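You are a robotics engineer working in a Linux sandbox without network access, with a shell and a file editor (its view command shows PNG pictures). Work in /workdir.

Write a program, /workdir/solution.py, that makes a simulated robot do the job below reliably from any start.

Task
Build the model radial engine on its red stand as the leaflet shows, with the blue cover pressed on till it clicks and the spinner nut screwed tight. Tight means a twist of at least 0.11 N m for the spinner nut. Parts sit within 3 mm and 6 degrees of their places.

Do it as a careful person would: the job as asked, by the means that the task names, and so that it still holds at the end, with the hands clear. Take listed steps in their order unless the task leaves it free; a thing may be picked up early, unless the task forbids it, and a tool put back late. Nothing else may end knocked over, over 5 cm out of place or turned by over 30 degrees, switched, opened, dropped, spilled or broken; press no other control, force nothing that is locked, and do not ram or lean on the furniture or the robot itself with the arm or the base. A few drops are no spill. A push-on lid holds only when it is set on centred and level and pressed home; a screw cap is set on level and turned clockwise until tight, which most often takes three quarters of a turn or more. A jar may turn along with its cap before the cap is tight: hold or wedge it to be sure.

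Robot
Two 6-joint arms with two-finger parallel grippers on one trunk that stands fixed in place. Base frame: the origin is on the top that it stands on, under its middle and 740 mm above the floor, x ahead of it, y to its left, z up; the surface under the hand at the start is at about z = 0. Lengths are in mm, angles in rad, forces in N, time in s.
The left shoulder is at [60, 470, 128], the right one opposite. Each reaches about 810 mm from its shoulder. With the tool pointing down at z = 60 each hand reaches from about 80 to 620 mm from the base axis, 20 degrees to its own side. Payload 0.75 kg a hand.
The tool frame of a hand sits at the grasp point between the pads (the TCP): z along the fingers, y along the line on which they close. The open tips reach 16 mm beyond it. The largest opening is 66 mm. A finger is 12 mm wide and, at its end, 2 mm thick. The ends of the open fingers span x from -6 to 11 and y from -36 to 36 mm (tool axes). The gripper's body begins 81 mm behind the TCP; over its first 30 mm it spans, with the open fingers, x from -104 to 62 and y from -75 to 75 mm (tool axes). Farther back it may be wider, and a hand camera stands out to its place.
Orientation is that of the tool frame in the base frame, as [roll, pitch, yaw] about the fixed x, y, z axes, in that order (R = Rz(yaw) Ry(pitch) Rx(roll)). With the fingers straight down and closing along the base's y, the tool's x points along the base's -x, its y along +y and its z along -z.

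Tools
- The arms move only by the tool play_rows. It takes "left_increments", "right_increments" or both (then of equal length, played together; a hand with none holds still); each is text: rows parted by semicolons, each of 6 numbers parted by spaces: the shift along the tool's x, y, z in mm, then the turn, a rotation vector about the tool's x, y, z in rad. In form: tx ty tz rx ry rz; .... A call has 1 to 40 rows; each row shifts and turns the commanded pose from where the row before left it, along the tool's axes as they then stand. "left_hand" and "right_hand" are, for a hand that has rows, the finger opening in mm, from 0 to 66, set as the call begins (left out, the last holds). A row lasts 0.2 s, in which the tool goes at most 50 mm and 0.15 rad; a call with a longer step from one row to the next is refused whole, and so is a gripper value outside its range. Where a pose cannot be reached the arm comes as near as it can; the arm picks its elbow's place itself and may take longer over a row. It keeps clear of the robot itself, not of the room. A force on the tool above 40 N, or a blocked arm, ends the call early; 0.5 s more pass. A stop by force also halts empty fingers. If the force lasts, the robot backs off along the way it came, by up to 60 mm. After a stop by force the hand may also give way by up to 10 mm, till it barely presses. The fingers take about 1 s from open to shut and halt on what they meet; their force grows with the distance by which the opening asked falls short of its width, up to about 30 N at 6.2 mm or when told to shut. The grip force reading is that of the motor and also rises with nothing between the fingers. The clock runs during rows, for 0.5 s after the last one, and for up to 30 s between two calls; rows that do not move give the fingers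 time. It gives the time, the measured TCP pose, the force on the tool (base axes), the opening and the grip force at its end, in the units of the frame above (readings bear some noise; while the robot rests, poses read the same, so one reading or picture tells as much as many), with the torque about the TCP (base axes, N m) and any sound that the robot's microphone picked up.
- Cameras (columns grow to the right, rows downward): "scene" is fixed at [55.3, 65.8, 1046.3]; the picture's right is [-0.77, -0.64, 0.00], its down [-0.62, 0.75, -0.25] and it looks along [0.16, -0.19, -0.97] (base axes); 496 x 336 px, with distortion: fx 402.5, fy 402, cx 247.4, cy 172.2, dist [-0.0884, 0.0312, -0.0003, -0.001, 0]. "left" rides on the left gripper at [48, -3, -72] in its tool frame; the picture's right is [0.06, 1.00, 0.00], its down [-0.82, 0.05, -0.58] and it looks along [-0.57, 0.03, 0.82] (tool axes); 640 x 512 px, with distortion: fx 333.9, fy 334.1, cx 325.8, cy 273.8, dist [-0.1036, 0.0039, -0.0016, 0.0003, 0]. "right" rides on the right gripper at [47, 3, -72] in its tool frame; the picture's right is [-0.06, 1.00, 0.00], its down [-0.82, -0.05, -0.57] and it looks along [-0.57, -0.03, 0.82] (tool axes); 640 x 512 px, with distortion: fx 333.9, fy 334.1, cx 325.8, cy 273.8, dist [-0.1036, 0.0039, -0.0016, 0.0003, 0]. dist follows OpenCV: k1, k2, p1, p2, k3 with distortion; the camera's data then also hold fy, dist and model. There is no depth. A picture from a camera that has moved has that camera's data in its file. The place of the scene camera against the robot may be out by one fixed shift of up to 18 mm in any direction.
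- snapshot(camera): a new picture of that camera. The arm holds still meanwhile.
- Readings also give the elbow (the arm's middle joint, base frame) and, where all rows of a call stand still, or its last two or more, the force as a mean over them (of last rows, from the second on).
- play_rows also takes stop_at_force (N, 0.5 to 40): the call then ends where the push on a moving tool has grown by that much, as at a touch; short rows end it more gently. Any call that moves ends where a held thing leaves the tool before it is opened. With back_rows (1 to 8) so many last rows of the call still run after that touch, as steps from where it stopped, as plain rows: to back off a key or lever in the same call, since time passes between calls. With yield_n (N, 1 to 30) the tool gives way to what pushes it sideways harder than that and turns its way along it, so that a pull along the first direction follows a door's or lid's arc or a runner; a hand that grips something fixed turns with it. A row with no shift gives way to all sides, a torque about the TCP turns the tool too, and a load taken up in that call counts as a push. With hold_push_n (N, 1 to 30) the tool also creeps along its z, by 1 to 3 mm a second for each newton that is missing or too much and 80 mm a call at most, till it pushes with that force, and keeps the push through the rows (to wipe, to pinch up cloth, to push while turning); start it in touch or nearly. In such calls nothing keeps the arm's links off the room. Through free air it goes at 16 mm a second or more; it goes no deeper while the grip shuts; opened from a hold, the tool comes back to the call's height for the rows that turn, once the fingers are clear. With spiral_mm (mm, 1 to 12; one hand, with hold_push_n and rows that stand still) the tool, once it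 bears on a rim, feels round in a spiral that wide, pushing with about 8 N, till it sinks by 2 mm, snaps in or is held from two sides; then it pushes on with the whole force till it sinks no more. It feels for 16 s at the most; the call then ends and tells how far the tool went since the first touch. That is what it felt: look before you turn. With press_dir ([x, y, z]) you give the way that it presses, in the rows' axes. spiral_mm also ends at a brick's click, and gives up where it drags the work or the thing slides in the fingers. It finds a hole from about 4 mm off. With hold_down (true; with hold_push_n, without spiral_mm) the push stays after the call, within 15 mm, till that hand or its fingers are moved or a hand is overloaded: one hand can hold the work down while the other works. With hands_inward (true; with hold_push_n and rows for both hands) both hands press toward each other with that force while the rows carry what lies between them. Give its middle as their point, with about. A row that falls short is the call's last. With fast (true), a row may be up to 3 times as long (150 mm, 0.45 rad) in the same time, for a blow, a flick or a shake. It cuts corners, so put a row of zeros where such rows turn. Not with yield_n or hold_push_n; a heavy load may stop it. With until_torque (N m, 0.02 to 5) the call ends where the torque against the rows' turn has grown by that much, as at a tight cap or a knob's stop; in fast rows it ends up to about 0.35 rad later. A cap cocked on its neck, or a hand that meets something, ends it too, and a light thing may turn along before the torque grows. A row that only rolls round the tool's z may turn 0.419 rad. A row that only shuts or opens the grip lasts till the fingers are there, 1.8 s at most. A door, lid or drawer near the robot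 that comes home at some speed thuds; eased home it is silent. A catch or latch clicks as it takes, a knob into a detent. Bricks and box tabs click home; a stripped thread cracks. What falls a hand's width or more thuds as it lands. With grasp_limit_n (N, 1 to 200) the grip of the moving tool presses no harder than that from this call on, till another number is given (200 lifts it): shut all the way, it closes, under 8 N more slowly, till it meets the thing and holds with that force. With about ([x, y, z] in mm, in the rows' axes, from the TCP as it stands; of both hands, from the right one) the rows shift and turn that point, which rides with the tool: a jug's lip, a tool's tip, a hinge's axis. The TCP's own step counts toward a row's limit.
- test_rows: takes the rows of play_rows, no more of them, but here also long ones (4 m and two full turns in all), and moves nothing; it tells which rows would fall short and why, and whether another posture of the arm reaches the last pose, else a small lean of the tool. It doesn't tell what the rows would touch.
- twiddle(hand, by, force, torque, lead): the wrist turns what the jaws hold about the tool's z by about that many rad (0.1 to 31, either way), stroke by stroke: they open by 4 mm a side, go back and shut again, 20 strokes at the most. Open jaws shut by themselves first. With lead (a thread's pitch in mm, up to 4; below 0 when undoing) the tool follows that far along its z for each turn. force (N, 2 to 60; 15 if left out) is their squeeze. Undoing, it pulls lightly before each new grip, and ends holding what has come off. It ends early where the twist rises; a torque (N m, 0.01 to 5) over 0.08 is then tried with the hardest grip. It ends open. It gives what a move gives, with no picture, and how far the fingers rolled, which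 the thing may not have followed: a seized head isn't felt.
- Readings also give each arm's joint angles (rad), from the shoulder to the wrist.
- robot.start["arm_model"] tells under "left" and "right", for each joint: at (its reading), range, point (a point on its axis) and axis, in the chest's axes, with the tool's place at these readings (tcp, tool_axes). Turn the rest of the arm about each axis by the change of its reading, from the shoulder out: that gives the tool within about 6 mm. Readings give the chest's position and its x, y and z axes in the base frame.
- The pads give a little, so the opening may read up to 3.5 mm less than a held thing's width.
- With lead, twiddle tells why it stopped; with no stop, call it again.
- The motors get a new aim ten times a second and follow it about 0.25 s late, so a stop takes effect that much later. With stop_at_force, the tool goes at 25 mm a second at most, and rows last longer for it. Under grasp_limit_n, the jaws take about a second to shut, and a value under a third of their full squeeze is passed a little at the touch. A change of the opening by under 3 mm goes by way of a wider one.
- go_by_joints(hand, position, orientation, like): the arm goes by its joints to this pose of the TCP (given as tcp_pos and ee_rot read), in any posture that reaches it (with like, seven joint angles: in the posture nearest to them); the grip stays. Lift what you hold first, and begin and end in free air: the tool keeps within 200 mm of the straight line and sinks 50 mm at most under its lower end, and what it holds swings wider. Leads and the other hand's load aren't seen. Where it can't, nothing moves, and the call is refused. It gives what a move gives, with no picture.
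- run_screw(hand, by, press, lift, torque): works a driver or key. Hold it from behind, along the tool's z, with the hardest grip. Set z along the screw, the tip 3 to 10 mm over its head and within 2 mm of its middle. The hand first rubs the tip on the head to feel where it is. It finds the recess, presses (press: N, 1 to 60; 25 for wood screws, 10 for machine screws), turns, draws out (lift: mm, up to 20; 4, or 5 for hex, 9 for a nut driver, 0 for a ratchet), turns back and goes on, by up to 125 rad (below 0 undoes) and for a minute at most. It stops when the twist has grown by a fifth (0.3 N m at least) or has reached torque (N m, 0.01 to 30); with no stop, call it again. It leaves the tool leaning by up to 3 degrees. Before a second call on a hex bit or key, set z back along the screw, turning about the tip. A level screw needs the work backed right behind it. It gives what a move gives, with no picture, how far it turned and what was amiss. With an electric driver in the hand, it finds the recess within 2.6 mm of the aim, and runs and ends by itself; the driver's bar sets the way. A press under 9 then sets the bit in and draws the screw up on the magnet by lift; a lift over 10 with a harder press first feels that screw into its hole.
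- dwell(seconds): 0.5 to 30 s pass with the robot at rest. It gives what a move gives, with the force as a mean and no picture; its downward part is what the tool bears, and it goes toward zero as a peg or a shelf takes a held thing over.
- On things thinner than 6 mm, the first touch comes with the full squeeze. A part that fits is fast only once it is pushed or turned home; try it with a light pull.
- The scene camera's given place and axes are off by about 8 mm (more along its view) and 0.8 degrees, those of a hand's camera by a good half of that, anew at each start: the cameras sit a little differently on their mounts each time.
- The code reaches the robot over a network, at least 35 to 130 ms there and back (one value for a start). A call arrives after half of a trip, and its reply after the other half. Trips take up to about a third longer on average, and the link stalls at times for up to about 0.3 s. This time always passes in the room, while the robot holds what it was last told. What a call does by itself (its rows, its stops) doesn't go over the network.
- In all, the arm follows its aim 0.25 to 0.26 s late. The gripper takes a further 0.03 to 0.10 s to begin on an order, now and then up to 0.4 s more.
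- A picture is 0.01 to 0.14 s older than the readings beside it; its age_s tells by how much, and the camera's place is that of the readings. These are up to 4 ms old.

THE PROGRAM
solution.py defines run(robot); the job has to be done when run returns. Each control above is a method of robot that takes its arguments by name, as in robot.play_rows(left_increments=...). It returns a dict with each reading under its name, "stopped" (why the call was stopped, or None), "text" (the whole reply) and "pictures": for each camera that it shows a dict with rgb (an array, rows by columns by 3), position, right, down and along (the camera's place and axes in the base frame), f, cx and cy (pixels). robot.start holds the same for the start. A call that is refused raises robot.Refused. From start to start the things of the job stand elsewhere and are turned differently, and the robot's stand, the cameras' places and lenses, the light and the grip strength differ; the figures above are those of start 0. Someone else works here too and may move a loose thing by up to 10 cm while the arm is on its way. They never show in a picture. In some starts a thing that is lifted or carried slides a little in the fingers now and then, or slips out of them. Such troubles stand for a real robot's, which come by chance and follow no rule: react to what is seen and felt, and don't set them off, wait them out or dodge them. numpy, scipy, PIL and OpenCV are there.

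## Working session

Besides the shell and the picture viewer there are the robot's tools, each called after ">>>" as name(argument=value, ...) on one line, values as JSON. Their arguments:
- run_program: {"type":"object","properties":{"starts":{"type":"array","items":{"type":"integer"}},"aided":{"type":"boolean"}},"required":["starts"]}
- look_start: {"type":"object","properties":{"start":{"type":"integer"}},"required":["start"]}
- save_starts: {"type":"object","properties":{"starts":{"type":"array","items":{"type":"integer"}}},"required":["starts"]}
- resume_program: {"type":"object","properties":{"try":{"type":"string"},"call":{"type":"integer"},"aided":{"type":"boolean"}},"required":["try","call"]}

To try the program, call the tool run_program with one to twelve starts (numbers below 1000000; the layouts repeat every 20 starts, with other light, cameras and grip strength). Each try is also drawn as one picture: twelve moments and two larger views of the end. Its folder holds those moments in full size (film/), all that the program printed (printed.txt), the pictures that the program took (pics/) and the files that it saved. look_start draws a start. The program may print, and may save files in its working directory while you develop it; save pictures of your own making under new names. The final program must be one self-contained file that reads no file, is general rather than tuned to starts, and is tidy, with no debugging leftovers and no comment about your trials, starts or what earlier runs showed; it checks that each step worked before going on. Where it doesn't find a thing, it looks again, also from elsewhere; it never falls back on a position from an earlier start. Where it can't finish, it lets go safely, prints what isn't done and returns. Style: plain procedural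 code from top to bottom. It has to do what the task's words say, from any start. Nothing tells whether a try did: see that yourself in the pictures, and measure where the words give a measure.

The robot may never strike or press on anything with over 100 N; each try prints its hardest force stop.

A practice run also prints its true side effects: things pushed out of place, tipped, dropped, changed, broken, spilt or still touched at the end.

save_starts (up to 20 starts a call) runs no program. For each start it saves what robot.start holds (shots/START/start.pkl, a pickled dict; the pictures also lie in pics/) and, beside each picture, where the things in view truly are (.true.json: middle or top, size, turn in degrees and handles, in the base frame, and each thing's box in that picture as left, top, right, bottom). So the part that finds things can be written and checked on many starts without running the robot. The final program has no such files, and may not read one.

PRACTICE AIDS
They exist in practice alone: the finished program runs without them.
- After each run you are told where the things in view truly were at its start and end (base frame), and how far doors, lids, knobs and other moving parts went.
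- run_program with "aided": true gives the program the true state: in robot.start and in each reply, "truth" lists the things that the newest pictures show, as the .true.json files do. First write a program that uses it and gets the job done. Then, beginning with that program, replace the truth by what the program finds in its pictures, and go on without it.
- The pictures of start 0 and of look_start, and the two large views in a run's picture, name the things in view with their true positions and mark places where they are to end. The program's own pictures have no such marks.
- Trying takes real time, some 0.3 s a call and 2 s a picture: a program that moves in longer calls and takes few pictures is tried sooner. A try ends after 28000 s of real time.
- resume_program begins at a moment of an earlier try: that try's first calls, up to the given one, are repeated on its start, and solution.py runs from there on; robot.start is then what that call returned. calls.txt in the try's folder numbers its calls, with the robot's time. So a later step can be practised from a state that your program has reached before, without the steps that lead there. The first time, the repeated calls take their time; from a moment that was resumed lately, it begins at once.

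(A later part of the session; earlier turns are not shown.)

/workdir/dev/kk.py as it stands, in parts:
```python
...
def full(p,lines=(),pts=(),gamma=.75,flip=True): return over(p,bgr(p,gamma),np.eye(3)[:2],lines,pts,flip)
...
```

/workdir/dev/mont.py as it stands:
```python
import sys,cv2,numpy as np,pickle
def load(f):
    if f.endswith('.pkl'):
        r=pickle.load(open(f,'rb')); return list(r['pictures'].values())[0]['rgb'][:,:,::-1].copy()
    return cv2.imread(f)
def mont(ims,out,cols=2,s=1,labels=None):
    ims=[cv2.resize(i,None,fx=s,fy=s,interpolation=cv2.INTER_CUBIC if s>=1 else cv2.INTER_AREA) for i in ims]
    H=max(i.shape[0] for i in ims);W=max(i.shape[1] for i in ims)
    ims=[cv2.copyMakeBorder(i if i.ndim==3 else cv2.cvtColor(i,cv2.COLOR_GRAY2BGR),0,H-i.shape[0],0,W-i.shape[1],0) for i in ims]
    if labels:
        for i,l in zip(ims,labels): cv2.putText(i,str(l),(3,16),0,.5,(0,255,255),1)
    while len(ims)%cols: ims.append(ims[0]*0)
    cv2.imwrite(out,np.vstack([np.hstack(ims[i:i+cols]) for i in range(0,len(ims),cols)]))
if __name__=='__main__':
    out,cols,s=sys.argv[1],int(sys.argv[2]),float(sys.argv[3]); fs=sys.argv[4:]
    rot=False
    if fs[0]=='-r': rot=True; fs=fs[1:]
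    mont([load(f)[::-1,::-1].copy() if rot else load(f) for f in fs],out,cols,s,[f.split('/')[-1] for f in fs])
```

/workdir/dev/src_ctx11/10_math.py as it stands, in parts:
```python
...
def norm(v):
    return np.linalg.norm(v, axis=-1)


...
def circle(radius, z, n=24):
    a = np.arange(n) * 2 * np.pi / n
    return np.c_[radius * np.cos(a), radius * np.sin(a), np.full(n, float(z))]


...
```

>>> run_program(starts=[200,201,202,203,204,205,206,207,208,209,210,211])

```text
start 200: the program ran to its end; ended at 1177 s after 776 calls; force stops 0; side effects: none; picture: runs/034_start200/film.png
truly, at the start (base frame, mm): exhaust ring middle [401.0, -246.0, 23.0], turned -90.0 degrees; finned cylinder middle [384.0, 72.0, 25.0], turned 124.0 degrees; finned cylinder middle [424.0, 163.0, 25.0], turned -12.0 degrees; finned cylinder middle [346.0, 150.0, 25.0], turned 77.0 degrees; finned cylinder middle [173.0, 22.0, 14.0], turned -78.0 degrees; finned cylinder middle [456.0, 100.0, 25.0], turned 46.0 degrees; finned cylinder middle [299.0, 50.0, 25.0], turned -177.0 degrees; finned cylinder middle [166.0, -124.0, 12.0], turned -90.0 degrees; ignition ring middle [289.0, -282.0, 23.0], turned -90.0 degrees; gear housing middle [194.0, -344.0, 15.0], turned 57.0 degrees; wooden propeller middle [185.0, 220.0, 12.0], turned -87.0 degrees; hub spacer middle [223.0, -178.0, 22.0], turned -90.0 degrees; blue cover middle [293.0, -186.0, 28.0], turned -90.0 degrees; spinner nut middle [223.0, -234.0, 30.0], turned -90.0 degrees; crankcase middle [373.0, -50.0, 73.0], turned -90.0 degrees; engine project board middle [335.0, -50.0, 13.0], turned -90.0 degrees
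truly, at the end (base frame, mm): exhaust ring middle [373.0, -50.0, 38.0], turned 86.0 degrees; finned cylinder middle [361.0, 2.0, 59.0], turned 103.0 degrees; finned cylinder middle [361.0, -102.0, 59.0], turned -103.0 degrees; finned cylinder middle [407.0, -9.0, 59.0], turned 51.0 degrees; finned cylinder middle [406.0, -92.0, 59.0], turned -52.0 degrees; finned cylinder middle [325.0, -27.0, 59.0], turned 154.0 degrees; finned cylinder middle [427.0, -50.0, 59.0], turned 0.0 degrees; finned cylinder middle [325.0, -73.0, 59.0], turned -155.0 degrees; ignition ring middle [373.0, -50.0, 78.0], turned -130.0 degrees; gear housing middle [373.0, -50.0, 96.0], turned -133.0 degrees; wooden propeller middle [373.0, -50.0, 113.0], turned 90.0 degrees; hub spacer middle [372.0, -50.0, 123.0], turned 106.0 degrees; blue cover middle [373.0, -50.0, 77.0], turned 138.0 degrees; spinner nut middle [373.0, -50.0, 139.0], turned -158.0 degrees; red tape gun middle [369.0, -606.0, 29.0], turned 10.0 degrees; address label middle [360.0, -790.0, 75.0], turned -90.0 degrees
Trying again: the wooden propeller slipped out of the fingers
Trying again: the spinner nut slipped out of the fingers
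The nut has stood up to a twist of 0.26 N m.
The engine is built.

start 201: the program ran to its end; ended at 1000 s after 647 calls; force stops 0; side effects: none; picture: runs/034_start201/film.png
truly, at the start (base frame, mm): exhaust ring middle [401.0, -146.0, 23.0], turned -90.0 degrees; finned cylinder middle [154.0, 258.0, 14.0], turned -74.0 degrees; finned cylinder middle [372.0, 245.0, 26.0], turned 99.0 degrees; finned cylinder middle [172.0, 193.0, 18.0], turned -162.0 degrees; finned cylinder middle [240.0, 368.0, 14.0], turned -131.0 degrees; finned cylinder middle [462.0, 203.0, 25.0], turned -70.0 degrees; finned cylinder middle [372.0, 177.0, 25.0], turned 165.0 degrees; finned cylinder middle [472.0, 352.0, 14.0], turned -40.0 degrees; ignition ring middle [289.0, -182.0, 23.0], turned -90.0 degrees; gear housing middle [170.0, 45.0, 9.0], turned 40.0 degrees; wooden propeller middle [159.0, -127.0, 6.0], turned -87.0 degrees; hub spacer middle [223.0, -78.0, 22.0], turned -90.0 degrees; blue cover middle [293.0, -86.0, 28.0], turned -90.0 degrees; spinner nut middle [223.0, -134.0, 30.0], turned -90.0 degrees; crankcase middle [373.0, 50.0, 73.0], turned -90.0 degrees; engine project board middle [335.0, 50.0, 13.0], turned -90.0 degrees
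truly, at the end (base frame, mm): exhaust ring middle [371.0, 49.0, 38.0], turned 83.0 degrees; finned cylinder middle [406.0, 89.0, 59.0], turned 49.0 degrees; finned cylinder middle [324.0, 74.0, 59.0], turned 152.0 degrees; finned cylinder middle [357.0, -3.0, 59.0], turned -105.0 degrees; finned cylinder middle [361.0, 102.0, 59.0], turned 101.0 degrees; finned cylinder middle [322.0, 27.0, 59.0], turned -157.0 degrees; finned cylinder middle [424.0, 46.0, 59.0], turned -2.0 degrees; finned cylinder middle [403.0, 6.0, 59.0], turned -54.0 degrees; ignition ring middle [371.0, 49.0, 78.0], turned 31.0 degrees; gear housing middle [371.0, 49.0, 96.0], turned 84.0 degrees; wooden propeller middle [371.0, 49.0, 113.0], turned -92.0 degrees; hub spacer middle [371.0, 49.0, 123.0], turned 40.0 degrees; blue cover middle [371.0, 49.0, 77.0], turned -72.0 degrees; spinner nut middle [371.0, 49.0, 139.0], turned -133.0 degrees; red tape gun middle [369.0, -506.0, 29.0], turned 10.0 degrees; address label middle [360.0, -690.0, 75.0], turned -90.0 degrees
truly, parts that move: brown carton left top flap turns from 90 (shut) to 0 (open) degrees: 0 at the start, 0 to 0 on the way, 0 at the end
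The nut has stood up to a twist of 0.26 N m.
The engine is built.

start 202: the program ran to its end; ended at 1062 s after 653 calls; force stops 0; side effects: none; picture: runs/034_start202/film.png
truly, at the start (base frame, mm): exhaust ring middle [401.0, -146.0, 23.0], turned -90.0 degrees; finned cylinder middle [185.0, 297.0, 21.0], turned -148.0 degrees; finned cylinder middle [361.0, 196.0, 25.0], turned -97.0 degrees; finned cylinder middle [156.0, 56.0, 14.0], turned 105.0 degrees; finned cylinder middle [153.0, 148.0, 14.0], turned -90.0 degrees; finned cylinder middle [498.0, 351.0, 14.0], turned -63.0 degrees; finned cylinder middle [255.0, 376.0, 14.0], turned -26.0 degrees; finned cylinder middle [396.0, 317.0, 25.0], turned -88.0 degrees; ignition ring middle [289.0, -182.0, 23.0], turned -90.0 degrees; gear housing middle [167.0, -45.0, 9.0], turned 172.0 degrees; wooden propeller middle [231.0, 98.0, 24.0], turned -90.0 degrees; hub spacer middle [223.0, -78.0, 22.0], turned -90.0 degrees; blue cover middle [192.0, -260.0, 16.0], turned -96.0 degrees; spinner nut middle [223.0, -134.0, 30.0], turned -90.0 degrees; crankcase middle [373.0, 50.0, 73.0], turned -90.0 degrees; engine project board middle [335.0, 50.0, 13.0], turned -90.0 degrees
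truly, at the end (base frame, mm): exhaust ring middle [373.0, 50.0, 38.0], turned 90.0 degrees; finned cylinder middle [325.0, 74.0, 59.0], turned 154.0 degrees; finned cylinder middle [362.0, 102.0, 59.0], turned 102.0 degrees; finned cylinder middle [406.0, 8.0, 59.0], turned -52.0 degrees; finned cylinder middle [426.0, 49.0, 59.0], turned 0.0 degrees; finned cylinder middle [324.0, 27.0, 59.0], turned -155.0 degrees; finned cylinder middle [407.0, 91.0, 59.0], turned 51.0 degrees; finned cylinder middle [361.0, -2.0, 59.0], turned -103.0 degrees; ignition ring middle [373.0, 50.0, 78.0], turned 64.0 degrees; gear housing middle [373.0, 50.0, 96.0], turned -126.0 degrees; wooden propeller middle [373.0, 50.0, 113.0], turned -91.0 degrees; hub spacer middle [373.0, 50.0, 123.0], turned -119.0 degrees; blue cover middle [373.0, 50.0, 77.0], turned 104.0 degrees; spinner nut middle [373.0, 50.0, 139.0], turned -123.0 degrees; red tape gun middle [369.0, -506.0, 29.0], turned 10.0 degrees; address label middle [360.0, -690.0, 75.0], turned -90.0 degrees
Trying again: the finned cylinder is not where it was
The nut has stood up to a twist of 0.24 N m.
The engine is built.

start 203: the program ran to its end; ended at 1119 s after 696 calls; force stops 0; side effects: none; picture: runs/034_start203/film.png
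truly, at the start (base frame, mm): exhaust ring middle [401.0, -196.0, 23.0], turned -90.0 degrees; finned cylinder middle [435.0, 140.0, 25.0], turned -15.0 degrees; finned cylinder middle [458.0, 333.0, 14.0], turned -87.0 degrees; finned cylinder middle [378.0, 246.0, 26.0], turned -134.0 degrees; finned cylinder middle [177.0, -31.0, 14.0], turned -100.0 degrees; finned cylinder middle [308.0, 168.0, 27.0], turned -35.0 degrees; finned cylinder middle [259.0, 310.0, 14.0], turned -123.0 degrees; ignition ring middle [289.0, -232.0, 23.0], turned -90.0 degrees; gear housing middle [161.0, -203.0, 9.0], turned 51.0 degrees; wooden propeller middle [188.0, 165.0, 13.0], turned -91.0 degrees; hub spacer middle [223.0, -128.0, 22.0], turned -90.0 degrees; blue cover middle [293.0, -136.0, 28.0], turned -90.0 degrees; spinner nut middle [223.0, -184.0, 30.0], turned -90.0 degrees; crankcase middle [373.0, 0.0, 73.0], turned -90.0 degrees; engine project board middle [335.0, 0.0, 13.0], turned -90.0 degrees; engine leaflet middle [597.0, -63.0, 133.0], turned -91.0 degrees
truly, at the end (base frame, mm): exhaust ring middle [374.0, -1.0, 38.0], turned 28.0 degrees; finned cylinder middle [406.0, -43.0, 59.0], turned -52.0 degrees; finned cylinder middle [407.0, 41.0, 59.0], turned 51.0 degrees; finned cylinder middle [325.0, 23.0, 59.0], turned 154.0 degrees; finned cylinder middle [361.0, -53.0, 59.0], turned -103.0 degrees; finned cylinder middle [325.0, -24.0, 59.0], turned -155.0 degrees; finned cylinder middle [362.0, 51.0, 59.0], turned 102.0 degrees; finned cylinder middle [427.0, -2.0, 59.0], turned -1.0 degrees; ignition ring middle [373.0, -1.0, 78.0], turned -149.0 degrees; gear housing middle [373.0, -1.0, 96.0], turned 154.0 degrees; wooden propeller middle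 [373.0, -1.0, 113.0], turned 90.0 degrees; hub spacer middle [373.0, -1.0, 123.0], turned -105.0 degrees; blue cover middle [373.0, -1.0, 77.0], turned -108.0 degrees; spinner nut middle [373.0, -1.0, 139.0], turned -98.0 degrees; red tape gun middle [369.0, -556.0, 29.0], turned 10.0 degrees; address label middle [360.0, -740.0, 75.0], turned -90.0 degrees
The nut has stood up to a twist of 0.20 N m.
The engine is built.

start 204: the program ran to its end; ended at 1055 s after 666 calls; force stops 0; side effects: none; picture: runs/034_start204/film.png
truly, at the start (base frame, mm): exhaust ring middle [351.0, -246.0, 23.0], turned -90.0 degrees; finned cylinder middle [415.0, 181.0, 25.0], turned -115.0 degrees; finned cylinder middle [385.0, 276.0, 14.0], turned 87.0 degrees; finned cylinder middle [320.0, 180.0, 25.0], turned -84.0 degrees; finned cylinder middle [171.0, -107.0, 25.0], turned 158.0 degrees; finned cylinder middle [292.0, 113.0, 25.0], turned 165.0 degrees; finned cylinder middle [321.0, 274.0, 14.0], turned -161.0 degrees; finned cylinder middle [476.0, 211.0, 14.0], turned -93.0 degrees; ignition ring middle [239.0, -282.0, 23.0], turned -90.0 degrees; gear housing middle [99.0, -112.0, 9.0], turned 99.0 degrees; wooden propeller middle [135.0, 74.0, 12.0], turned -90.0 degrees; hub spacer middle [173.0, -178.0, 22.0], turned -90.0 degrees; blue cover middle [243.0, -186.0, 28.0], turned -90.0 degrees; spinner nut middle [173.0, -234.0, 30.0], turned -90.0 degrees; crankcase middle [323.0, -50.0, 73.0], turned -90.0 degrees; engine project board middle [285.0, -50.0, 13.0], turned -90.0 degrees
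truly, at the end (base frame, mm): exhaust ring middle [325.0, -52.0, 38.0], turned 91.0 degrees; finned cylinder middle [312.0, -104.0, 59.0], turned -104.0 degrees; finned cylinder middle [314.0, 1.0, 59.0], turned 102.0 degrees; finned cylinder middle [359.0, -11.0, 59.0], turned 50.0 degrees; finned cylinder middle [378.0, -52.0, 59.0], turned -1.0 degrees; finned cylinder middle [277.0, -28.0, 59.0], turned 153.0 degrees; finned cylinder middle [357.0, -94.0, 59.0], turned -53.0 degrees; finned cylinder middle [276.0, -74.0, 59.0], turned -155.0 degrees; ignition ring middle [325.0, -52.0, 78.0], turned 21.0 degrees; gear housing middle [325.0, -51.0, 96.0], turned -72.0 degrees; wooden propeller middle [325.0, -52.0, 113.0], turned -91.0 degrees; hub spacer middle [325.0, -52.0, 123.0], turned -16.0 degrees; blue cover middle [325.0, -52.0, 77.0], turned 24.0 degrees; spinner nut middle [325.0, -52.0, 139.0], turned -96.0 degrees; red tape gun middle [319.0, -606.0, 29.0], turned 10.0 degrees; address label middle [310.0, -790.0, 75.0], turned -90.0 degrees
The nut has stood up to a twist of 0.23 N m.
The engine is built.

start 205: the program ran to its end; ended at 1101 s after 659 calls; force stops 0; side effects: none; picture: runs/034_start205/film.png
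truly, at the start (base frame, mm): exhaust ring middle [351.0, -196.0, 23.0], turned -90.0 degrees; finned cylinder middle [462.0, 261.0, 14.0], turned 161.0 degrees; finned cylinder middle [126.0, 264.0, 14.0], turned -105.0 degrees; finned cylinder middle [359.0, 328.0, 14.0], turned 97.0 degrees; finned cylinder middle [221.0, 313.0, 12.0], turned 177.0 degrees; finned cylinder middle [358.0, 189.0, 25.0], turned 45.0 degrees; finned cylinder middle [119.0, 154.0, 14.0], turned 116.0 degrees; finned cylinder middle [280.0, 182.0, 25.0], turned 77.0 degrees; ignition ring middle [239.0, -232.0, 23.0], turned -90.0 degrees; gear housing middle [116.0, -300.0, 9.0], turned 66.0 degrees; wooden propeller middle [181.0, 48.0, 24.0], turned -90.0 degrees; hub spacer middle [173.0, -128.0, 22.0], turned -90.0 degrees; blue cover middle [108.0, -155.0, 10.0], turned 98.0 degrees; spinner nut middle [173.0, -184.0, 30.0], turned -90.0 degrees; crankcase middle [323.0, 0.0, 73.0], turned -90.0 degrees; engine project board middle [285.0, 0.0, 13.0], turned -90.0 degrees
truly, at the end (base frame, mm): exhaust ring middle [323.0, 0.0, 38.0], turned 33.0 degrees; finned cylinder middle [311.0, 52.0, 59.0], turned 103.0 degrees; finned cylinder middle [311.0, -52.0, 59.0], turned -103.0 degrees; finned cylinder middle [377.0, 0.0, 59.0], turned 0.0 degrees; finned cylinder middle [275.0, -23.0, 59.0], turned -154.0 degrees; finned cylinder middle [357.0, -42.0, 59.0], turned -52.0 degrees; finned cylinder middle [275.0, 24.0, 59.0], turned 154.0 degrees; finned cylinder middle [357.0, 42.0, 59.0], turned 51.0 degrees; ignition ring middle [323.0, 0.0, 78.0], turned -154.0 degrees; gear housing middle [324.0, 0.0, 96.0], turned -177.0 degrees; wooden propeller middle [324.0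, 0.0, 113.0], turned 90.0 degrees; hub spacer middle [323.0, 0.0, 123.0], turned 131.0 degrees; blue cover middle [323.0, 0.0, 77.0], turned 49.0 degrees; spinner nut middle [323.0, 0.0, 139.0], turned 14.0 degrees; red tape gun middle [319.0, -556.0, 29.0], turned 10.0 degrees; address label middle [310.0, -740.0, 75.0], turned -90.0 degrees
The nut has stood up to a twist of 0.17 N m.
The engine is built.

start 206: the program ran to its end; ended at 1072 s after 705 calls; force stops 0; side effects: none; picture: runs/034_start206/film.png
truly, at the start (base frame, mm): exhaust ring middle [401.0, -146.0, 23.0], turned -90.0 degrees; finned cylinder middle [161.0, 230.0, 14.0], turned -11.0 degrees; finned cylinder middle [427.0, 184.0, 25.0], turned 167.0 degrees; finned cylinder middle [317.0, 208.0, 25.0], turned 73.0 degrees; finned cylinder middle [217.0, 353.0, 18.0], turned 119.0 degrees; finned cylinder middle [467.0, 375.0, 14.0], turned 162.0 degrees; finned cylinder middle [172.0, 142.0, 14.0], turned -102.0 degrees; finned cylinder middle [348.0, 367.0, 14.0], turned 28.0 degrees; ignition ring middle [289.0, -182.0, 23.0], turned -90.0 degrees; gear housing middle [175.0, -48.0, 9.0], turned 135.0 degrees; wooden propeller middle [231.0, 98.0, 24.0], turned -90.0 degrees; hub spacer middle [223.0, -78.0, 22.0], turned -90.0 degrees; blue cover middle [309.0, -264.0, 10.0], turned 53.0 degrees; spinner nut middle [223.0, -134.0, 30.0], turned -90.0 degrees; crankcase middle [373.0, 50.0, 73.0], turned -90.0 degrees; engine project board middle [335.0, 50.0, 13.0], turned -90.0 degrees
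truly, at the end (base frame, mm): exhaust ring middle [373.0, 50.0, 38.0], turned 86.0 degrees; finned cylinder middle [427.0, 49.0, 59.0], turned 0.0 degrees; finned cylinder middle [362.0, 102.0, 59.0], turned 103.0 degrees; finned cylinder middle [406.0, 7.0, 59.0], turned -52.0 degrees; finned cylinder middle [361.0, -3.0, 59.0], turned -103.0 degrees; finned cylinder middle [325.0, 73.0, 59.0], turned 154.0 degrees; finned cylinder middle [325.0, 27.0, 59.0], turned -155.0 degrees; finned cylinder middle [407.0, 91.0, 59.0], turned 51.0 degrees; ignition ring middle [373.0, 50.0, 78.0], turned -102.0 degrees; gear housing middle [373.0, 50.0, 96.0], turned -117.0 degrees; wooden propeller middle [373.0, 49.0, 113.0], turned -90.0 degrees; hub spacer middle [373.0, 49.0, 123.0], turned 23.0 degrees; blue cover middle [373.0, 50.0, 77.0], turned -69.0 degrees; spinner nut middle [373.0, 50.0, 139.0], turned -127.0 degrees; red tape gun middle [369.0, -506.0, 29.0], turned 10.0 degrees; address label middle [360.0, -690.0, 75.0], turned -90.0 degrees
truly, parts that move: brown carton left top flap turns from 90 (shut) to 0 (open) degrees: 0 at the start, 0 to 0 on the way, 0 at the end
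The nut has stood up to a twist of 0.22 N m.
The engine is built.

start 207: the program ran to its end; ended at 1015 s after 639 calls; force stops 0; side effects: none; picture: runs/034_start207/film.png
truly, at the start (base frame, mm): exhaust ring middle [401.0, -146.0, 23.0], turned -90.0 degrees; finned cylinder middle [369.0, 341.0, 21.0], turned 110.0 degrees; finned cylinder middle [314.0, 208.0, 26.0], turned -37.0 degrees; finned cylinder middle [189.0, 346.0, 14.0], turned 40.0 degrees; finned cylinder middle [381.0, 150.0, 25.0], turned -4.0 degrees; finned cylinder middle [159.0, 169.0, 14.0], turned 16.0 degrees; finned cylinder middle [518.0, 321.0, 14.0], turned -178.0 degrees; finned cylinder middle [457.0, 189.0, 25.0], turned -90.0 degrees; ignition ring middle [289.0, -182.0, 23.0], turned -90.0 degrees; gear housing middle [159.0, 81.0, 9.0], turned 51.0 degrees; wooden propeller middle [231.0, 98.0, 24.0], turned -90.0 degrees; hub spacer middle [223.0, -78.0, 22.0], turned -90.0 degrees; blue cover middle [360.0, -269.0, 10.0], turned -130.0 degrees; spinner nut middle [223.0, -134.0, 30.0], turned -90.0 degrees; crankcase middle [373.0, 50.0, 73.0], turned -90.0 degrees; engine project board middle [335.0, 50.0, 13.0], turned -90.0 degrees
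truly, at the end (base frame, mm): exhaust ring middle [373.0, 50.0, 38.0], turned 88.0 degrees; finned cylinder middle [361.0, -2.0, 59.0], turned -103.0 degrees; finned cylinder middle [407.0, 91.0, 59.0], turned 51.0 degrees; finned cylinder middle [324.0, 27.0, 59.0], turned -155.0 degrees; finned cylinder middle [361.0, 102.0, 59.0], turned 102.0 degrees; finned cylinder middle [426.0, 49.0, 59.0], turned 0.0 degrees; finned cylinder middle [325.0, 73.0, 59.0], turned 154.0 degrees; finned cylinder middle [406.0, 8.0, 59.0], turned -52.0 degrees; ignition ring middle [373.0, 50.0, 78.0], turned -100.0 degrees; gear housing middle [373.0, 49.0, 96.0], turned -153.0 degrees; wooden propeller middle [373.0, 50.0, 113.0], turned -90.0 degrees; hub spacer middle [373.0, 50.0, 123.0], turned 52.0 degrees; blue cover middle [373.0, 50.0, 77.0], turned 114.0 degrees; spinner nut middle [373.0, 50.0, 139.0], turned -176.0 degrees; red tape gun middle [369.0, -506.0, 29.0], turned 10.0 degrees; address label middle [360.0, -690.0, 75.0], turned -90.0 degrees
truly, parts that move: brown carton left top flap turns from 90 (shut) to 0 (open) degrees: 0 at the start, 0 to 0 on the way, 0 at the end
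Trying again: the finned cylinder is not where it was
The nut has stood up to a twist of 0.24 N m.
The engine is built.

start 208: the program ran to its end; ended at 1134 s after 734 calls; force stops 0; side effects: none; picture: runs/034_start208/film.png
truly, at the start (base frame, mm): exhaust ring middle [351.0, -146.0, 23.0], turned -90.0 degrees; finned cylinder middle [240.0, 208.0, 26.0], turned -73.0 degrees; finned cylinder middle [301.0, 172.0, 25.0], turned -140.0 degrees; finned cylinder middle [191.0, 286.0, 25.0], turned 120.0 degrees; finned cylinder middle [103.0, 121.0, 14.0], turned -78.0 degrees; finned cylinder middle [329.0, 291.0, 25.0], turned 167.0 degrees; finned cylinder middle [202.0, 367.0, 14.0], turned -26.0 degrees; finned cylinder middle [122.0, 275.0, 14.0], turned -107.0 degrees; ignition ring middle [239.0, -182.0, 23.0], turned -90.0 degrees; gear housing middle [144.0, -269.0, 9.0], turned -133.0 degrees; wooden propeller middle [181.0, 98.0, 24.0], turned -90.0 degrees; hub spacer middle [173.0, -78.0, 22.0], turned -90.0 degrees; blue cover middle [243.0, -86.0, 28.0], turned -90.0 degrees; spinner nut middle [173.0, -134.0, 30.0], turned -90.0 degrees; crankcase middle [323.0, 50.0, 73.0], turned -90.0 degrees; engine project board middle [285.0, 50.0, 13.0], turned -90.0 degrees
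truly, at the end (base frame, mm): exhaust ring middle [322.0, 50.0, 38.0], turned 87.0 degrees; finned cylinder middle [310.0, -2.0, 59.0], turned -103.0 degrees; finned cylinder middle [355.0, 8.0, 59.0], turned -52.0 degrees; finned cylinder middle [274.0, 74.0, 59.0], turned 154.0 degrees; finned cylinder middle [376.0, 49.0, 59.0], turned -1.0 degrees; finned cylinder middle [311.0, 102.0, 59.0], turned 102.0 degrees; finned cylinder middle [356.0, 92.0, 59.0], turned 51.0 degrees; finned cylinder middle [274.0, 27.0, 59.0], turned -155.0 degrees; ignition ring middle [322.0, 50.0, 78.0], turned 39.0 degrees; gear housing middle [322.0, 50.0, 96.0], turned 46.0 degrees; wooden propeller middle [322.0, 50.0, 113.0], turned 89.0 degrees; hub spacer middle [323.0, 50.0, 123.0], turned 12.0 degrees; blue cover middle [322.0, 50.0, 77.0], turned -88.0 degrees; spinner nut middle [322.0, 50.0, 139.0], turned 49.0 degrees; red tape gun middle [319.0, -506.0, 29.0], turned 10.0 degrees; address label middle [310.0, -690.0, 75.0], turned -90.0 degrees
truly, parts that move: brown carton left top flap turns from 90 (shut) to 0 (open) degrees: 0 at the start, 0 to 0 on the way, 0 at the end
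Trying again: the ignition ring is not on its seat
Trying again: the gear housing is not where it was
The nut has stood up to a twist of 0.23 N m.
The engine is built.

start 209: the program ran to its end; ended at 1081 s after 720 calls; force stops 0; side effects: none; picture: runs/034_start209/film.png
truly, at the start (base frame, mm): exhaust ring middle [401.0, -146.0, 23.0], turned -90.0 degrees; finned cylinder middle [242.0, 364.0, 14.0], turned -106.0 degrees; finned cylinder middle [381.0, 370.0, 14.0], turned -60.0 degrees; finned cylinder middle [262.0, 116.0, 25.0], turned 84.0 degrees; finned cylinder middle [219.0, 248.0, 25.0], turned -80.0 degrees; finned cylinder middle [428.0, 164.0, 25.0], turned 88.0 degrees; finned cylinder middle [181.0, 358.0, 14.0], turned -109.0 degrees; finned cylinder middle [152.0, 239.0, 14.0], turned -88.0 degrees; ignition ring middle [289.0, -182.0, 23.0], turned -90.0 degrees; gear housing middle [259.0, -258.0, 9.0], turned -158.0 degrees; wooden propeller middle [136.0, 65.0, 6.0], turned -71.0 degrees; hub spacer middle [223.0, -78.0, 22.0], turned -90.0 degrees; blue cover middle [142.0, -168.0, 10.0], turned -167.0 degrees; spinner nut middle [223.0, -134.0, 30.0], turned -90.0 degrees; crankcase middle [373.0, 50.0, 73.0], turned -90.0 degrees; engine project board middle [335.0, 50.0, 13.0], turned -90.0 degrees
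truly, at the end (base frame, mm): exhaust ring middle [373.0, 50.0, 38.0], turned 89.0 degrees; finned cylinder middle [360.0, -2.0, 59.0], turned -103.0 degrees; finned cylinder middle [426.0, 50.0, 59.0], turned 0.0 degrees; finned cylinder middle [325.0, 27.0, 59.0], turned -155.0 degrees; finned cylinder middle [406.0, 8.0, 59.0], turned -52.0 degrees; finned cylinder middle [361.0, 102.0, 59.0], turned 103.0 degrees; finned cylinder middle [325.0, 73.0, 59.0], turned 154.0 degrees; finned cylinder middle [407.0, 92.0, 59.0], turned 51.0 degrees; ignition ring middle [373.0, 51.0, 78.0], turned 94.0 degrees; gear housing middle [373.0, 51.0, 96.0], turned 55.0 degrees; wooden propeller middle [373.0, 50.0, 113.0], turned 90.0 degrees; hub spacer middle [373.0, 50.0, 123.0], turned -10.0 degrees; blue cover middle [373.0, 50.0, 77.0], turned -30.0 degrees; spinner nut middle [373.0, 50.0, 139.0], turned 9.0 degrees; red tape gun middle [369.0, -506.0, 29.0], turned 10.0 degrees; address label middle [360.0, -690.0, 75.0], turned -90.0 degrees
The nut has stood up to a twist of 0.16 N m.
The engine is built.

start 210: the program ran to its end; ended at 1062 s after 668 calls; force stops 0; side effects: none; picture: runs/034_start210/film.png
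truly, at the start (base frame, mm): exhaust ring middle [401.0, -146.0, 23.0], turned -90.0 degrees; finned cylinder middle [421.0, 354.0, 18.0], turned 57.0 degrees; finned cylinder middle [344.0, 371.0, 14.0], turned 55.0 degrees; finned cylinder middle [144.0, 207.0, 14.0], turned -77.0 degrees; finned cylinder middle [224.0, 381.0, 14.0], turned -58.0 degrees; finned cylinder middle [473.0, 272.0, 25.0], turned -81.0 degrees; finned cylinder middle [174.0, 286.0, 14.0], turned -89.0 degrees; finned cylinder middle [291.0, 194.0, 25.0], turned -166.0 degrees; ignition ring middle [289.0, -182.0, 23.0], turned -90.0 degrees; gear housing middle [402.0, -252.0, 9.0], turned 52.0 degrees; wooden propeller middle [231.0, 98.0, 24.0], turned -90.0 degrees; hub spacer middle [223.0, -78.0, 22.0], turned -90.0 degrees; blue cover middle [129.0, -135.0, 10.0], turned 77.0 degrees; spinner nut middle [223.0, -134.0, 30.0], turned -90.0 degrees; crankcase middle [373.0, 50.0, 73.0], turned -90.0 degrees; engine project board middle [335.0, 50.0, 13.0], turned -90.0 degrees
truly, at the end (base frame, mm): exhaust ring middle [375.0, 50.0, 38.0], turned 88.0 degrees; finned cylinder middle [328.0, 76.0, 59.0], turned 152.0 degrees; finned cylinder middle [428.0, 48.0, 59.0], turned -3.0 degrees; finned cylinder middle [410.0, 90.0, 59.0], turned 49.0 degrees; finned cylinder middle [366.0, 103.0, 59.0], turned 100.0 degrees; finned cylinder middle [361.0, -1.0, 59.0], turned -106.0 degrees; finned cylinder middle [326.0, 29.0, 59.0], turned -157.0 degrees; finned cylinder middle [407.0, 7.0, 59.0], turned -54.0 degrees; ignition ring middle [375.0, 50.0, 78.0], turned -148.0 degrees; gear housing middle [375.0, 51.0, 96.0], turned -176.0 degrees; wooden propeller middle [375.0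, 51.0, 113.0], turned -93.0 degrees; hub spacer middle [375.0, 50.0, 123.0], turned -15.0 degrees; blue cover middle [375.0, 50.0, 77.0], turned 115.0 degrees; spinner nut middle [375.0, 50.0, 139.0], turned -88.0 degrees; red tape gun middle [369.0, -506.0, 29.0], turned 10.0 degrees; address label middle [360.0, -690.0, 75.0], turned -90.0 degrees
Trying again: the finned cylinder has slid too far in the fingers
The nut has stood up to a twist of 0.17 N m.
The engine is built.

start 211: the program ran to its end; ended at 1071 s after 671 calls; force stops 0; side effects: none; picture: runs/034_start211/film.png
truly, at the start (base frame, mm): exhaust ring middle [401.0, -146.0, 23.0], turned -90.0 degrees; finned cylinder middle [424.0, 354.0, 18.0], turned 124.0 degrees; finned cylinder middle [196.0, 361.0, 14.0], turned -153.0 degrees; finned cylinder middle [278.0, 363.0, 14.0], turned 26.0 degrees; finned cylinder middle [463.0, 179.0, 25.0], turned 100.0 degrees; finned cylinder middle [516.0, 305.0, 14.0], turned -152.0 degrees; finned cylinder middle [269.0, 191.0, 25.0], turned 53.0 degrees; finned cylinder middle [248.0, 111.0, 25.0], turned 115.0 degrees; ignition ring middle [289.0, -182.0, 23.0], turned -90.0 degrees; gear housing middle [255.0, -250.0, 9.0], turned -87.0 degrees; wooden propeller middle [140.0, 76.0, 6.0], turned -76.0 degrees; hub spacer middle [223.0, -78.0, 22.0], turned -90.0 degrees; blue cover middle [248.0, 4.0, 21.0], turned 171.0 degrees; spinner nut middle [223.0, -134.0, 30.0], turned -90.0 degrees; crankcase middle [373.0, 50.0, 73.0], turned -90.0 degrees; engine project board middle [335.0, 50.0, 13.0], turned -90.0 degrees
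truly, at the end (base frame, mm): exhaust ring middle [373.0, 50.0, 38.0], turned 89.0 degrees; finned cylinder middle [361.0, -2.0, 59.0], turned -103.0 degrees; finned cylinder middle [361.0, 103.0, 59.0], turned 103.0 degrees; finned cylinder middle [406.0, 8.0, 59.0], turned -52.0 degrees; finned cylinder middle [407.0, 92.0, 59.0], turned 51.0 degrees; finned cylinder middle [325.0, 27.0, 59.0], turned -154.0 degrees; finned cylinder middle [426.0, 50.0, 59.0], turned 0.0 degrees; finned cylinder middle [325.0, 73.0, 59.0], turned 154.0 degrees; ignition ring middle [373.0, 51.0, 78.0], turned -177.0 degrees; gear housing middle [373.0, 50.0, 96.0], turned 39.0 degrees; wooden propeller middle [373.0, 50.0, 113.0], turned -90.0 degrees; hub spacer middle [373.0, 50.0, 123.0], turned -59.0 degrees; blue cover middle [373.0, 50.0, 77.0], turned 52.0 degrees; spinner nut middle [373.0, 50.0, 139.0], turned -121.0 degrees; red tape gun middle [369.0, -506.0, 29.0], turned 10.0 degrees; address label middle [360.0, -690.0, 75.0], turned -90.0 degrees
The nut has stood up to a twist of 0.25 N m.
The engine is built.
```

View /workdir/runs/034_start200/film.png

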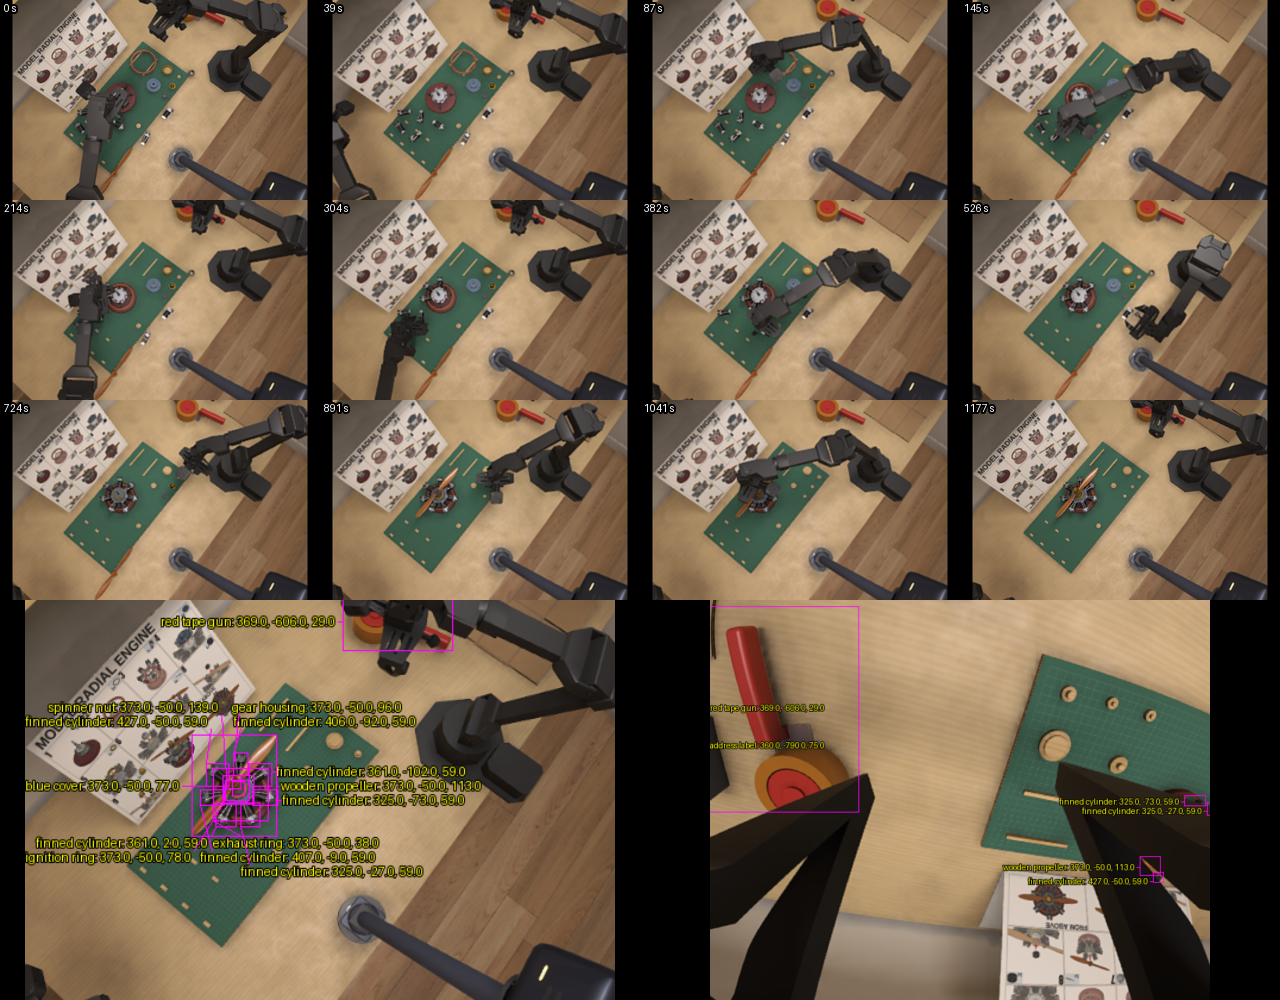

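```bash
cd /workdir; ls runs/034_start200 runs/034_start200/film; ls runs/034_start200/pics | wc -l; du -sh runs | tail -1; df -h /workdir | tail -1
```

```text
runs/034_start200:
calls.txt
film
film.png
pics
printed.txt
solution.py

runs/034_start200/film:
00_0s.png
01_39s.png
02_87s.png
03_145s.png
04_214s.png
05_304s.png
06_382s.png
07_526s.png
08_724s.png
09_891s.png
10_1041s.png
11_1177s.png
234
6.5G	runs
/dev/vda        252G  8.6G   73G  11% /
```

```bash
cd /workdir; ls runs/034_start200/pics | tail -4; python3 - <<'E'
import glob,cv2,numpy as np
ims=[]
for d in sorted(glob.glob('/workdir/runs/034_*')):
    f=sorted(glob.glob(d+'/pics/*.png')+glob.glob(d+'/pics/*.jpg'))[-1]
    im=cv2.imread(f); im=cv2.resize(im,(400,320),interpolation=cv2.INTER_AREA)
    cv2.putText(im,d[-3:],(5,20),0,.7,(0,255,255),2); ims.append(im)
cv2.imwrite('/workdir/v/a.png',np.vstack([np.hstack(ims[i:i+4]) for i in (0,4,8)]))
E
```

```text
806_right.json
806_right.png
829_right.json
829_right.png
```

View /workdir/v/a.png

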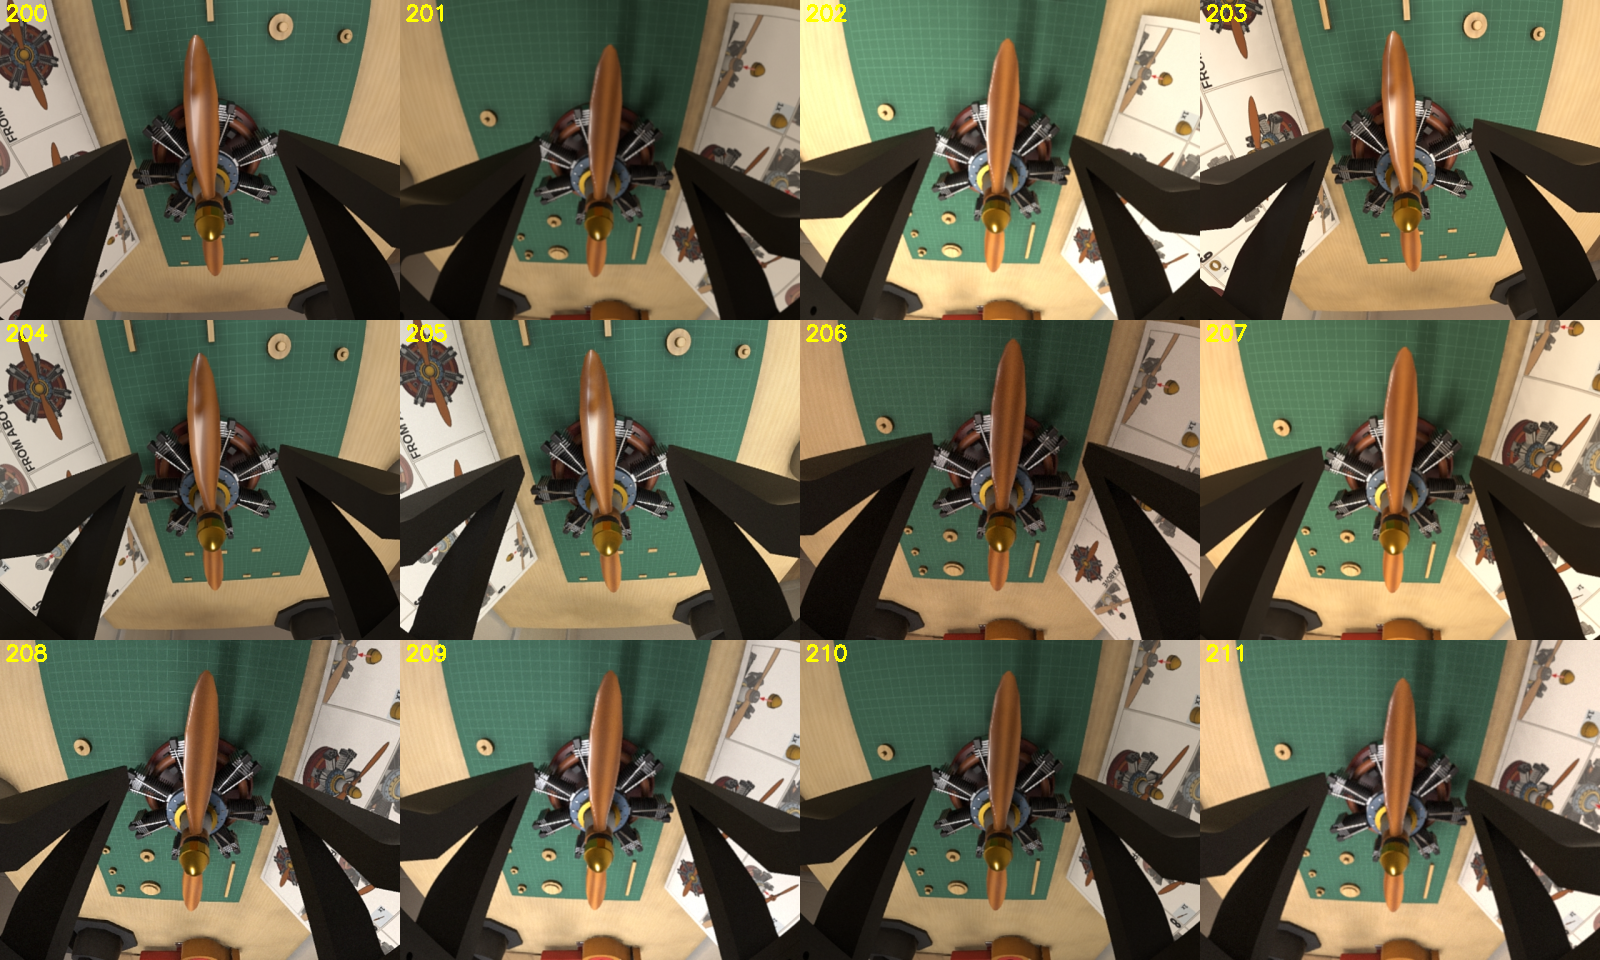

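```bash
cd /workdir; cat /tmp/pl.py; ls dev; head -c 900 truth_all.txt; ls shots | head -30 | tr '\n' ' '; ls shots/3 shots/3/pics
```

```text
exec(open('/workdir/dev/kk.py').read())
import time
exec(open('/workdir/src/dbg.py').read().split("_call = call")[0].split("def load_state")[1].join(["_D=Bag();_pk=pickle\ndef load_state",""]))
def show(m): return '%s %s -> %s %.1f grip %s aside %.1f'%(m.arm.name,told(m.thing.pose),'park '+told(m.goal) if m.parking else 'seat',m.cost,told(m.grip@turn(y=np.pi)),m.aside)
def go(name,T=None):
    th=S.parts[name][0]; th.parked=0
    if T is not None: th.pose=T
    for i in range(5):
        t0=time.time(); m=plan([th],th.kind.seat); print('  ',show(m),'t%.1f'%(time.time()-t0))
        if not m.parking: break
        th.pose=levelled(th.kind,rested(th.kind,m.goal))[0]; th.parked+=1
if __name__=='__main__':
  load_state(None,'/workdir/runs/025_start119',392); go('propeller')
  load_state(None,'/workdir/runs/025_start119',45); go('exhaust')
  load_state(None,'/workdir/runs/025_start117',45); go('exhaust')
  n=max(int(f[-8:-4]) for f in glob.glob('/workdir/runs/025_start110/st/0*')); load_state(None,'/workdir/runs/025_start110',n)
  for yaw in range(0,360,60):
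    print(yaw); go('nut',rested(S.kinds.nut,shift(20,-200,30)@turn(z=yaw*DEG)@turn(y=120*DEG)))
base0.py
cal4.py
data.py
dims.py
final_v1.py
fitkin.py
geo.py
h.py
kin.py
kin12.pkl
kin3.pkl
kk.py
models.pkl
mont.py
pics4.pkl
poses.pkl
recal.py
resid.py
sight.pkl
src_ctx10
src_ctx11
src_ctx4
src_ctx5
src_ctx7
src_ctx8
src_ctx9
testfind.py
testplan.py
truthfit.py
x1.py
x2.py
x3.py
x4.py
x5.py
xc.py
xdrop.py
xn.py
xr.py
zoom.py
== start 0 [289.9, 10.3, 233.6] [362.7, -271.7, 237.2] [-0.1, -0.2, 128] 
    blue cover     [293, -186, 28] yaw -90 tilt 0 [18, 38] 
    crankcase      [373, -50, 73] yaw -90 tilt 0 [11, 134] 
    engine project [335, -50, 13] yaw -90 tilt 0 [0, 26] 
    exhaust ring   [401, -246, 23] yaw -90 tilt 0 [18, 28] 
    finned cylinde [166, -124, 12] yaw -90 tilt 90 [-1, 25] 
    finned cylinde [173, 22, 14] yaw -78 tilt 0 [0, 28] 
    finned cylinde [299, 50, 25] yaw -177 tilt 0 [11, 39] 
    finned cylinde [346, 150, 25] yaw 77 tilt 0 [11, 39] 
    finned cylinde [384, 72, 25] yaw 124 tilt 0 [11, 39] 
    finned cylinde [424, 163, 25] yaw -12 tilt 0 [11, 39] 
    finned cylinde [456, 100, 25] yaw 46 tilt 0 [11, 39] 
    gear housing   [194, -344, 15] yaw 57 tilt 24 [-2, 32] 
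    hub spacer     [223, -178, 22] yaw -90 tilt 0 [18, 26] 
    ignition ring  [289, -282, 23] yaw -90 tilt 0 [18, 27]0 1 10 11 12 13 14 15 16 17 18 19 2 3 4 5 6 7 8 9 shots/3:
pics
start.pkl

shots/3/pics:
000_left.json
000_left.png
000_left.true.json
000_right.json
000_right.png
000_right.true.json
000_scene.json
000_scene.png
000_scene.true.json
```

```bash
cd /workdir; cat dev/kk.py | head -30; cat > /tmp/lay.py <<'E'
import re,numpy as np
L={}
for l in open('/workdir/truth_all.txt'):
    m=re.match(r'== start (\d+)',l)
    if m: cur=L.setdefault(int(m[1]),[]); continue
    m=re.match(r' +(.*?) +\[(-?\d+), (-?\d+), (-?\d+)\] yaw (-?\d+) tilt (\d+)',l)
    if m: cur.append((m[1],*map(int,m.groups()[1:])))
if __name__=='__main__':
  import matplotlib; matplotlib.use('Agg')
E
cat > /tmp/g.py <<'E'
exec(open('/tmp/lay.py').read().split("if __name__")[0])
import cv2
im=np.full((700,2000,3),255,np.uint8)
col={'finned cylinde':(0,0,0),'gear housing':(0,160,0),'blue cover':(255,0,0),'wooden propell':(0,120,255),'exhaust ring':(0,0,255),'ignition ring':(0,200,200),'hub spacer':(120,120,120),'spinner nut':(200,0,200)}
for k,ths in L.items():
    C=[t for t in ths if t[0]=='crankcase'][0]
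    for t in ths:
        c=[v for n,v in col.items() if t[0].startswith(n[:10])]
        if not c: continue
        for rel in (0,1):
            x,y=(t[1]-(C[1]-373)*rel,t[2]-C[2]*rel)
            p=np.array([500+1000*rel-y,650-x]); d=np.array([-np.sin(np.radians(t[4])),-np.cos(np.radians(t[4]))])
            r=135 if t[0].startswith('wood') else 12 if t[0].startswith('fin') else 0
            cv2.circle(im,tuple(map(int,p)),4,c[0],-1 if t[5]<5 else 1); cv2.line(im,tuple(map(int,p-r*d)),tuple(map(int,p+r*d)),c[0],1)
cv2.rectangle(im,(1500-280,650-475),(1500+280,650-195),(0,100,0)); cv2.circle(im,(1500,650-373),70,(0,0,200))
for y in(-470,470): cv2.circle(im,(500-y,650-60),100,(90,90,90))
cv2.circle(im,(500,650),48,(90,90,90))
cv2.imwrite('/workdir/v/a.png',im)
d=[]
for k,ths in L.items():
    P=np.array([t[1:3] for t in ths if t[0][:4] in('finn','gear','blue')]); D=np.linalg.norm(P[:,None]-P,axis=2)+1e3*np.eye(len(P)); d.append(D.min().round())
print(sorted(d)); print(sorted(t[5] for ths in L.values() for t in ths if t[0][:4]=='finn')[-40:]); print([(t[4],t[5]) for ths in L.values() for t in ths if t[0][:4]=='wood'])
print([(t[5]) for ths in L.values() for t in ths if t[0][:4] in('gear','blue')])
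E
./py /tmp/g.py
```

```text
"""tools for the pictures kept by debug builds"""
import sys,glob,pickle,os
sys.path.insert(0,'/workdir/dev')
_src=''.join(open(f).read() for f in sorted(glob.glob('/workdir/src/[0-9]*.py')))
exec(compile(_src,'src','exec'))
from mont import mont
np.set_printoptions(precision=2, suppress=True, linewidth=190)
QUIET=[False]
def dbg(*a):
    if not QUIET[0]: print(*a)
def keep(*a): pass
def truth_near(*a): return ''
def told(T, ref=None):
    d = difference(T, np.eye(4) if ref is None else ref)
    if ref is None and tilt(T) < 1: d[3:] = np.r_[rotvec(T @ turn(z=-heading(T)))[:2], heading(T)]
    return '(%.1f %.1f %.1f | %.1f %.1f %.1f)' % (*d[:3], *d[3:] / DEG)
def K(run,call=None):
    f=run if call is None else glob.glob('/workdir/runs/%s*/k/%04d.pkl'%(run,call))[0]
    d=pickle.load(open(f,'rb')); p=Bag(**d); p.rgb=cv2.imdecode(d['png'],1)[:,:,::-1].copy(); return p
def calls(run): return [int(os.path.basename(f)[:4]) for f in sorted(glob.glob('/workdir/runs/%s*/k/*.pkl'%run))]
def bgr(p,gamma=.75): return (255*(np.clip(p.rgb,0,255)/255)**gamma).astype('u1')[:,:,::-1].copy()
def zoom(p,X,half,s,lines=(),gamma=.75,flip=True,pts=(),uv=None):
    u,v=project(p,np.array(X,float)) if uv is None else uv; u0,v0=int(u-half),int(v-half)
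    M=np.array([[s,0,-u0*s+(s-1)/2],[0,s,-v0*s+(s-1)/2]],float)
    im=cv2.warpAffine(bgr(p,gamma),M,(int(2*half*s),int(2*half*s)),flags=cv2.INTER_CUBIC)
    return over(p,im,M,lines,pts,flip)
def over(p,im,M,lines,pts,flip):
    for L in lines:
        col=(0,255,255)
        if isinstance(L,tuple): L,col=L
[np.float64(44.0), np.float64(61.0), np.float64(64.0), np.float64(65.0), np.float64(66.0), np.float64(67.0), np.float64(67.0), np.float64(69.0), np.float64(71.0), np.float64(76.0), np.float64(78.0), np.float64(79.0), np.float64(82.0), np.float64(83.0), np.float64(85.0), np.float64(86.0), np.float64(86.0), np.float64(89.0), np.float64(92.0), np.float64(92.0)]
[0, 0, 0, 0, 0, 0, 0, 0, 0, 0, 0, 0, 0, 0, 0, 0, 0, 1, 1, 2, 2, 2, 2, 4, 5, 10, 10, 10, 10, 10, 16, 16, 20, 20, 90, 90, 90, 90, 90, 90]
[(-87, 32), (-87, 0), (-90, 0), (-91, 39), (-90, 32), (-90, 0), (-90, 0), (-90, 0), (-90, 0), (-71, 0), (-90, 0), (-76, 0), (-5, 0), (97, 0), (-90, 0), (-90, 0), (-90, 0), (-90, 0), (-88, 0), (-1, 0)]
[0, 24, 0, 0, 10, 0, 0, 0, 0, 0, 0, 0, 0, 0, 0, 0, 0, 0, 0, 0, 0, 0, 0, 0, 0, 0, 3, 0, 0, 0, 0, 0, 0, 0, 10, 0, 12, 0, 11, 0]
```

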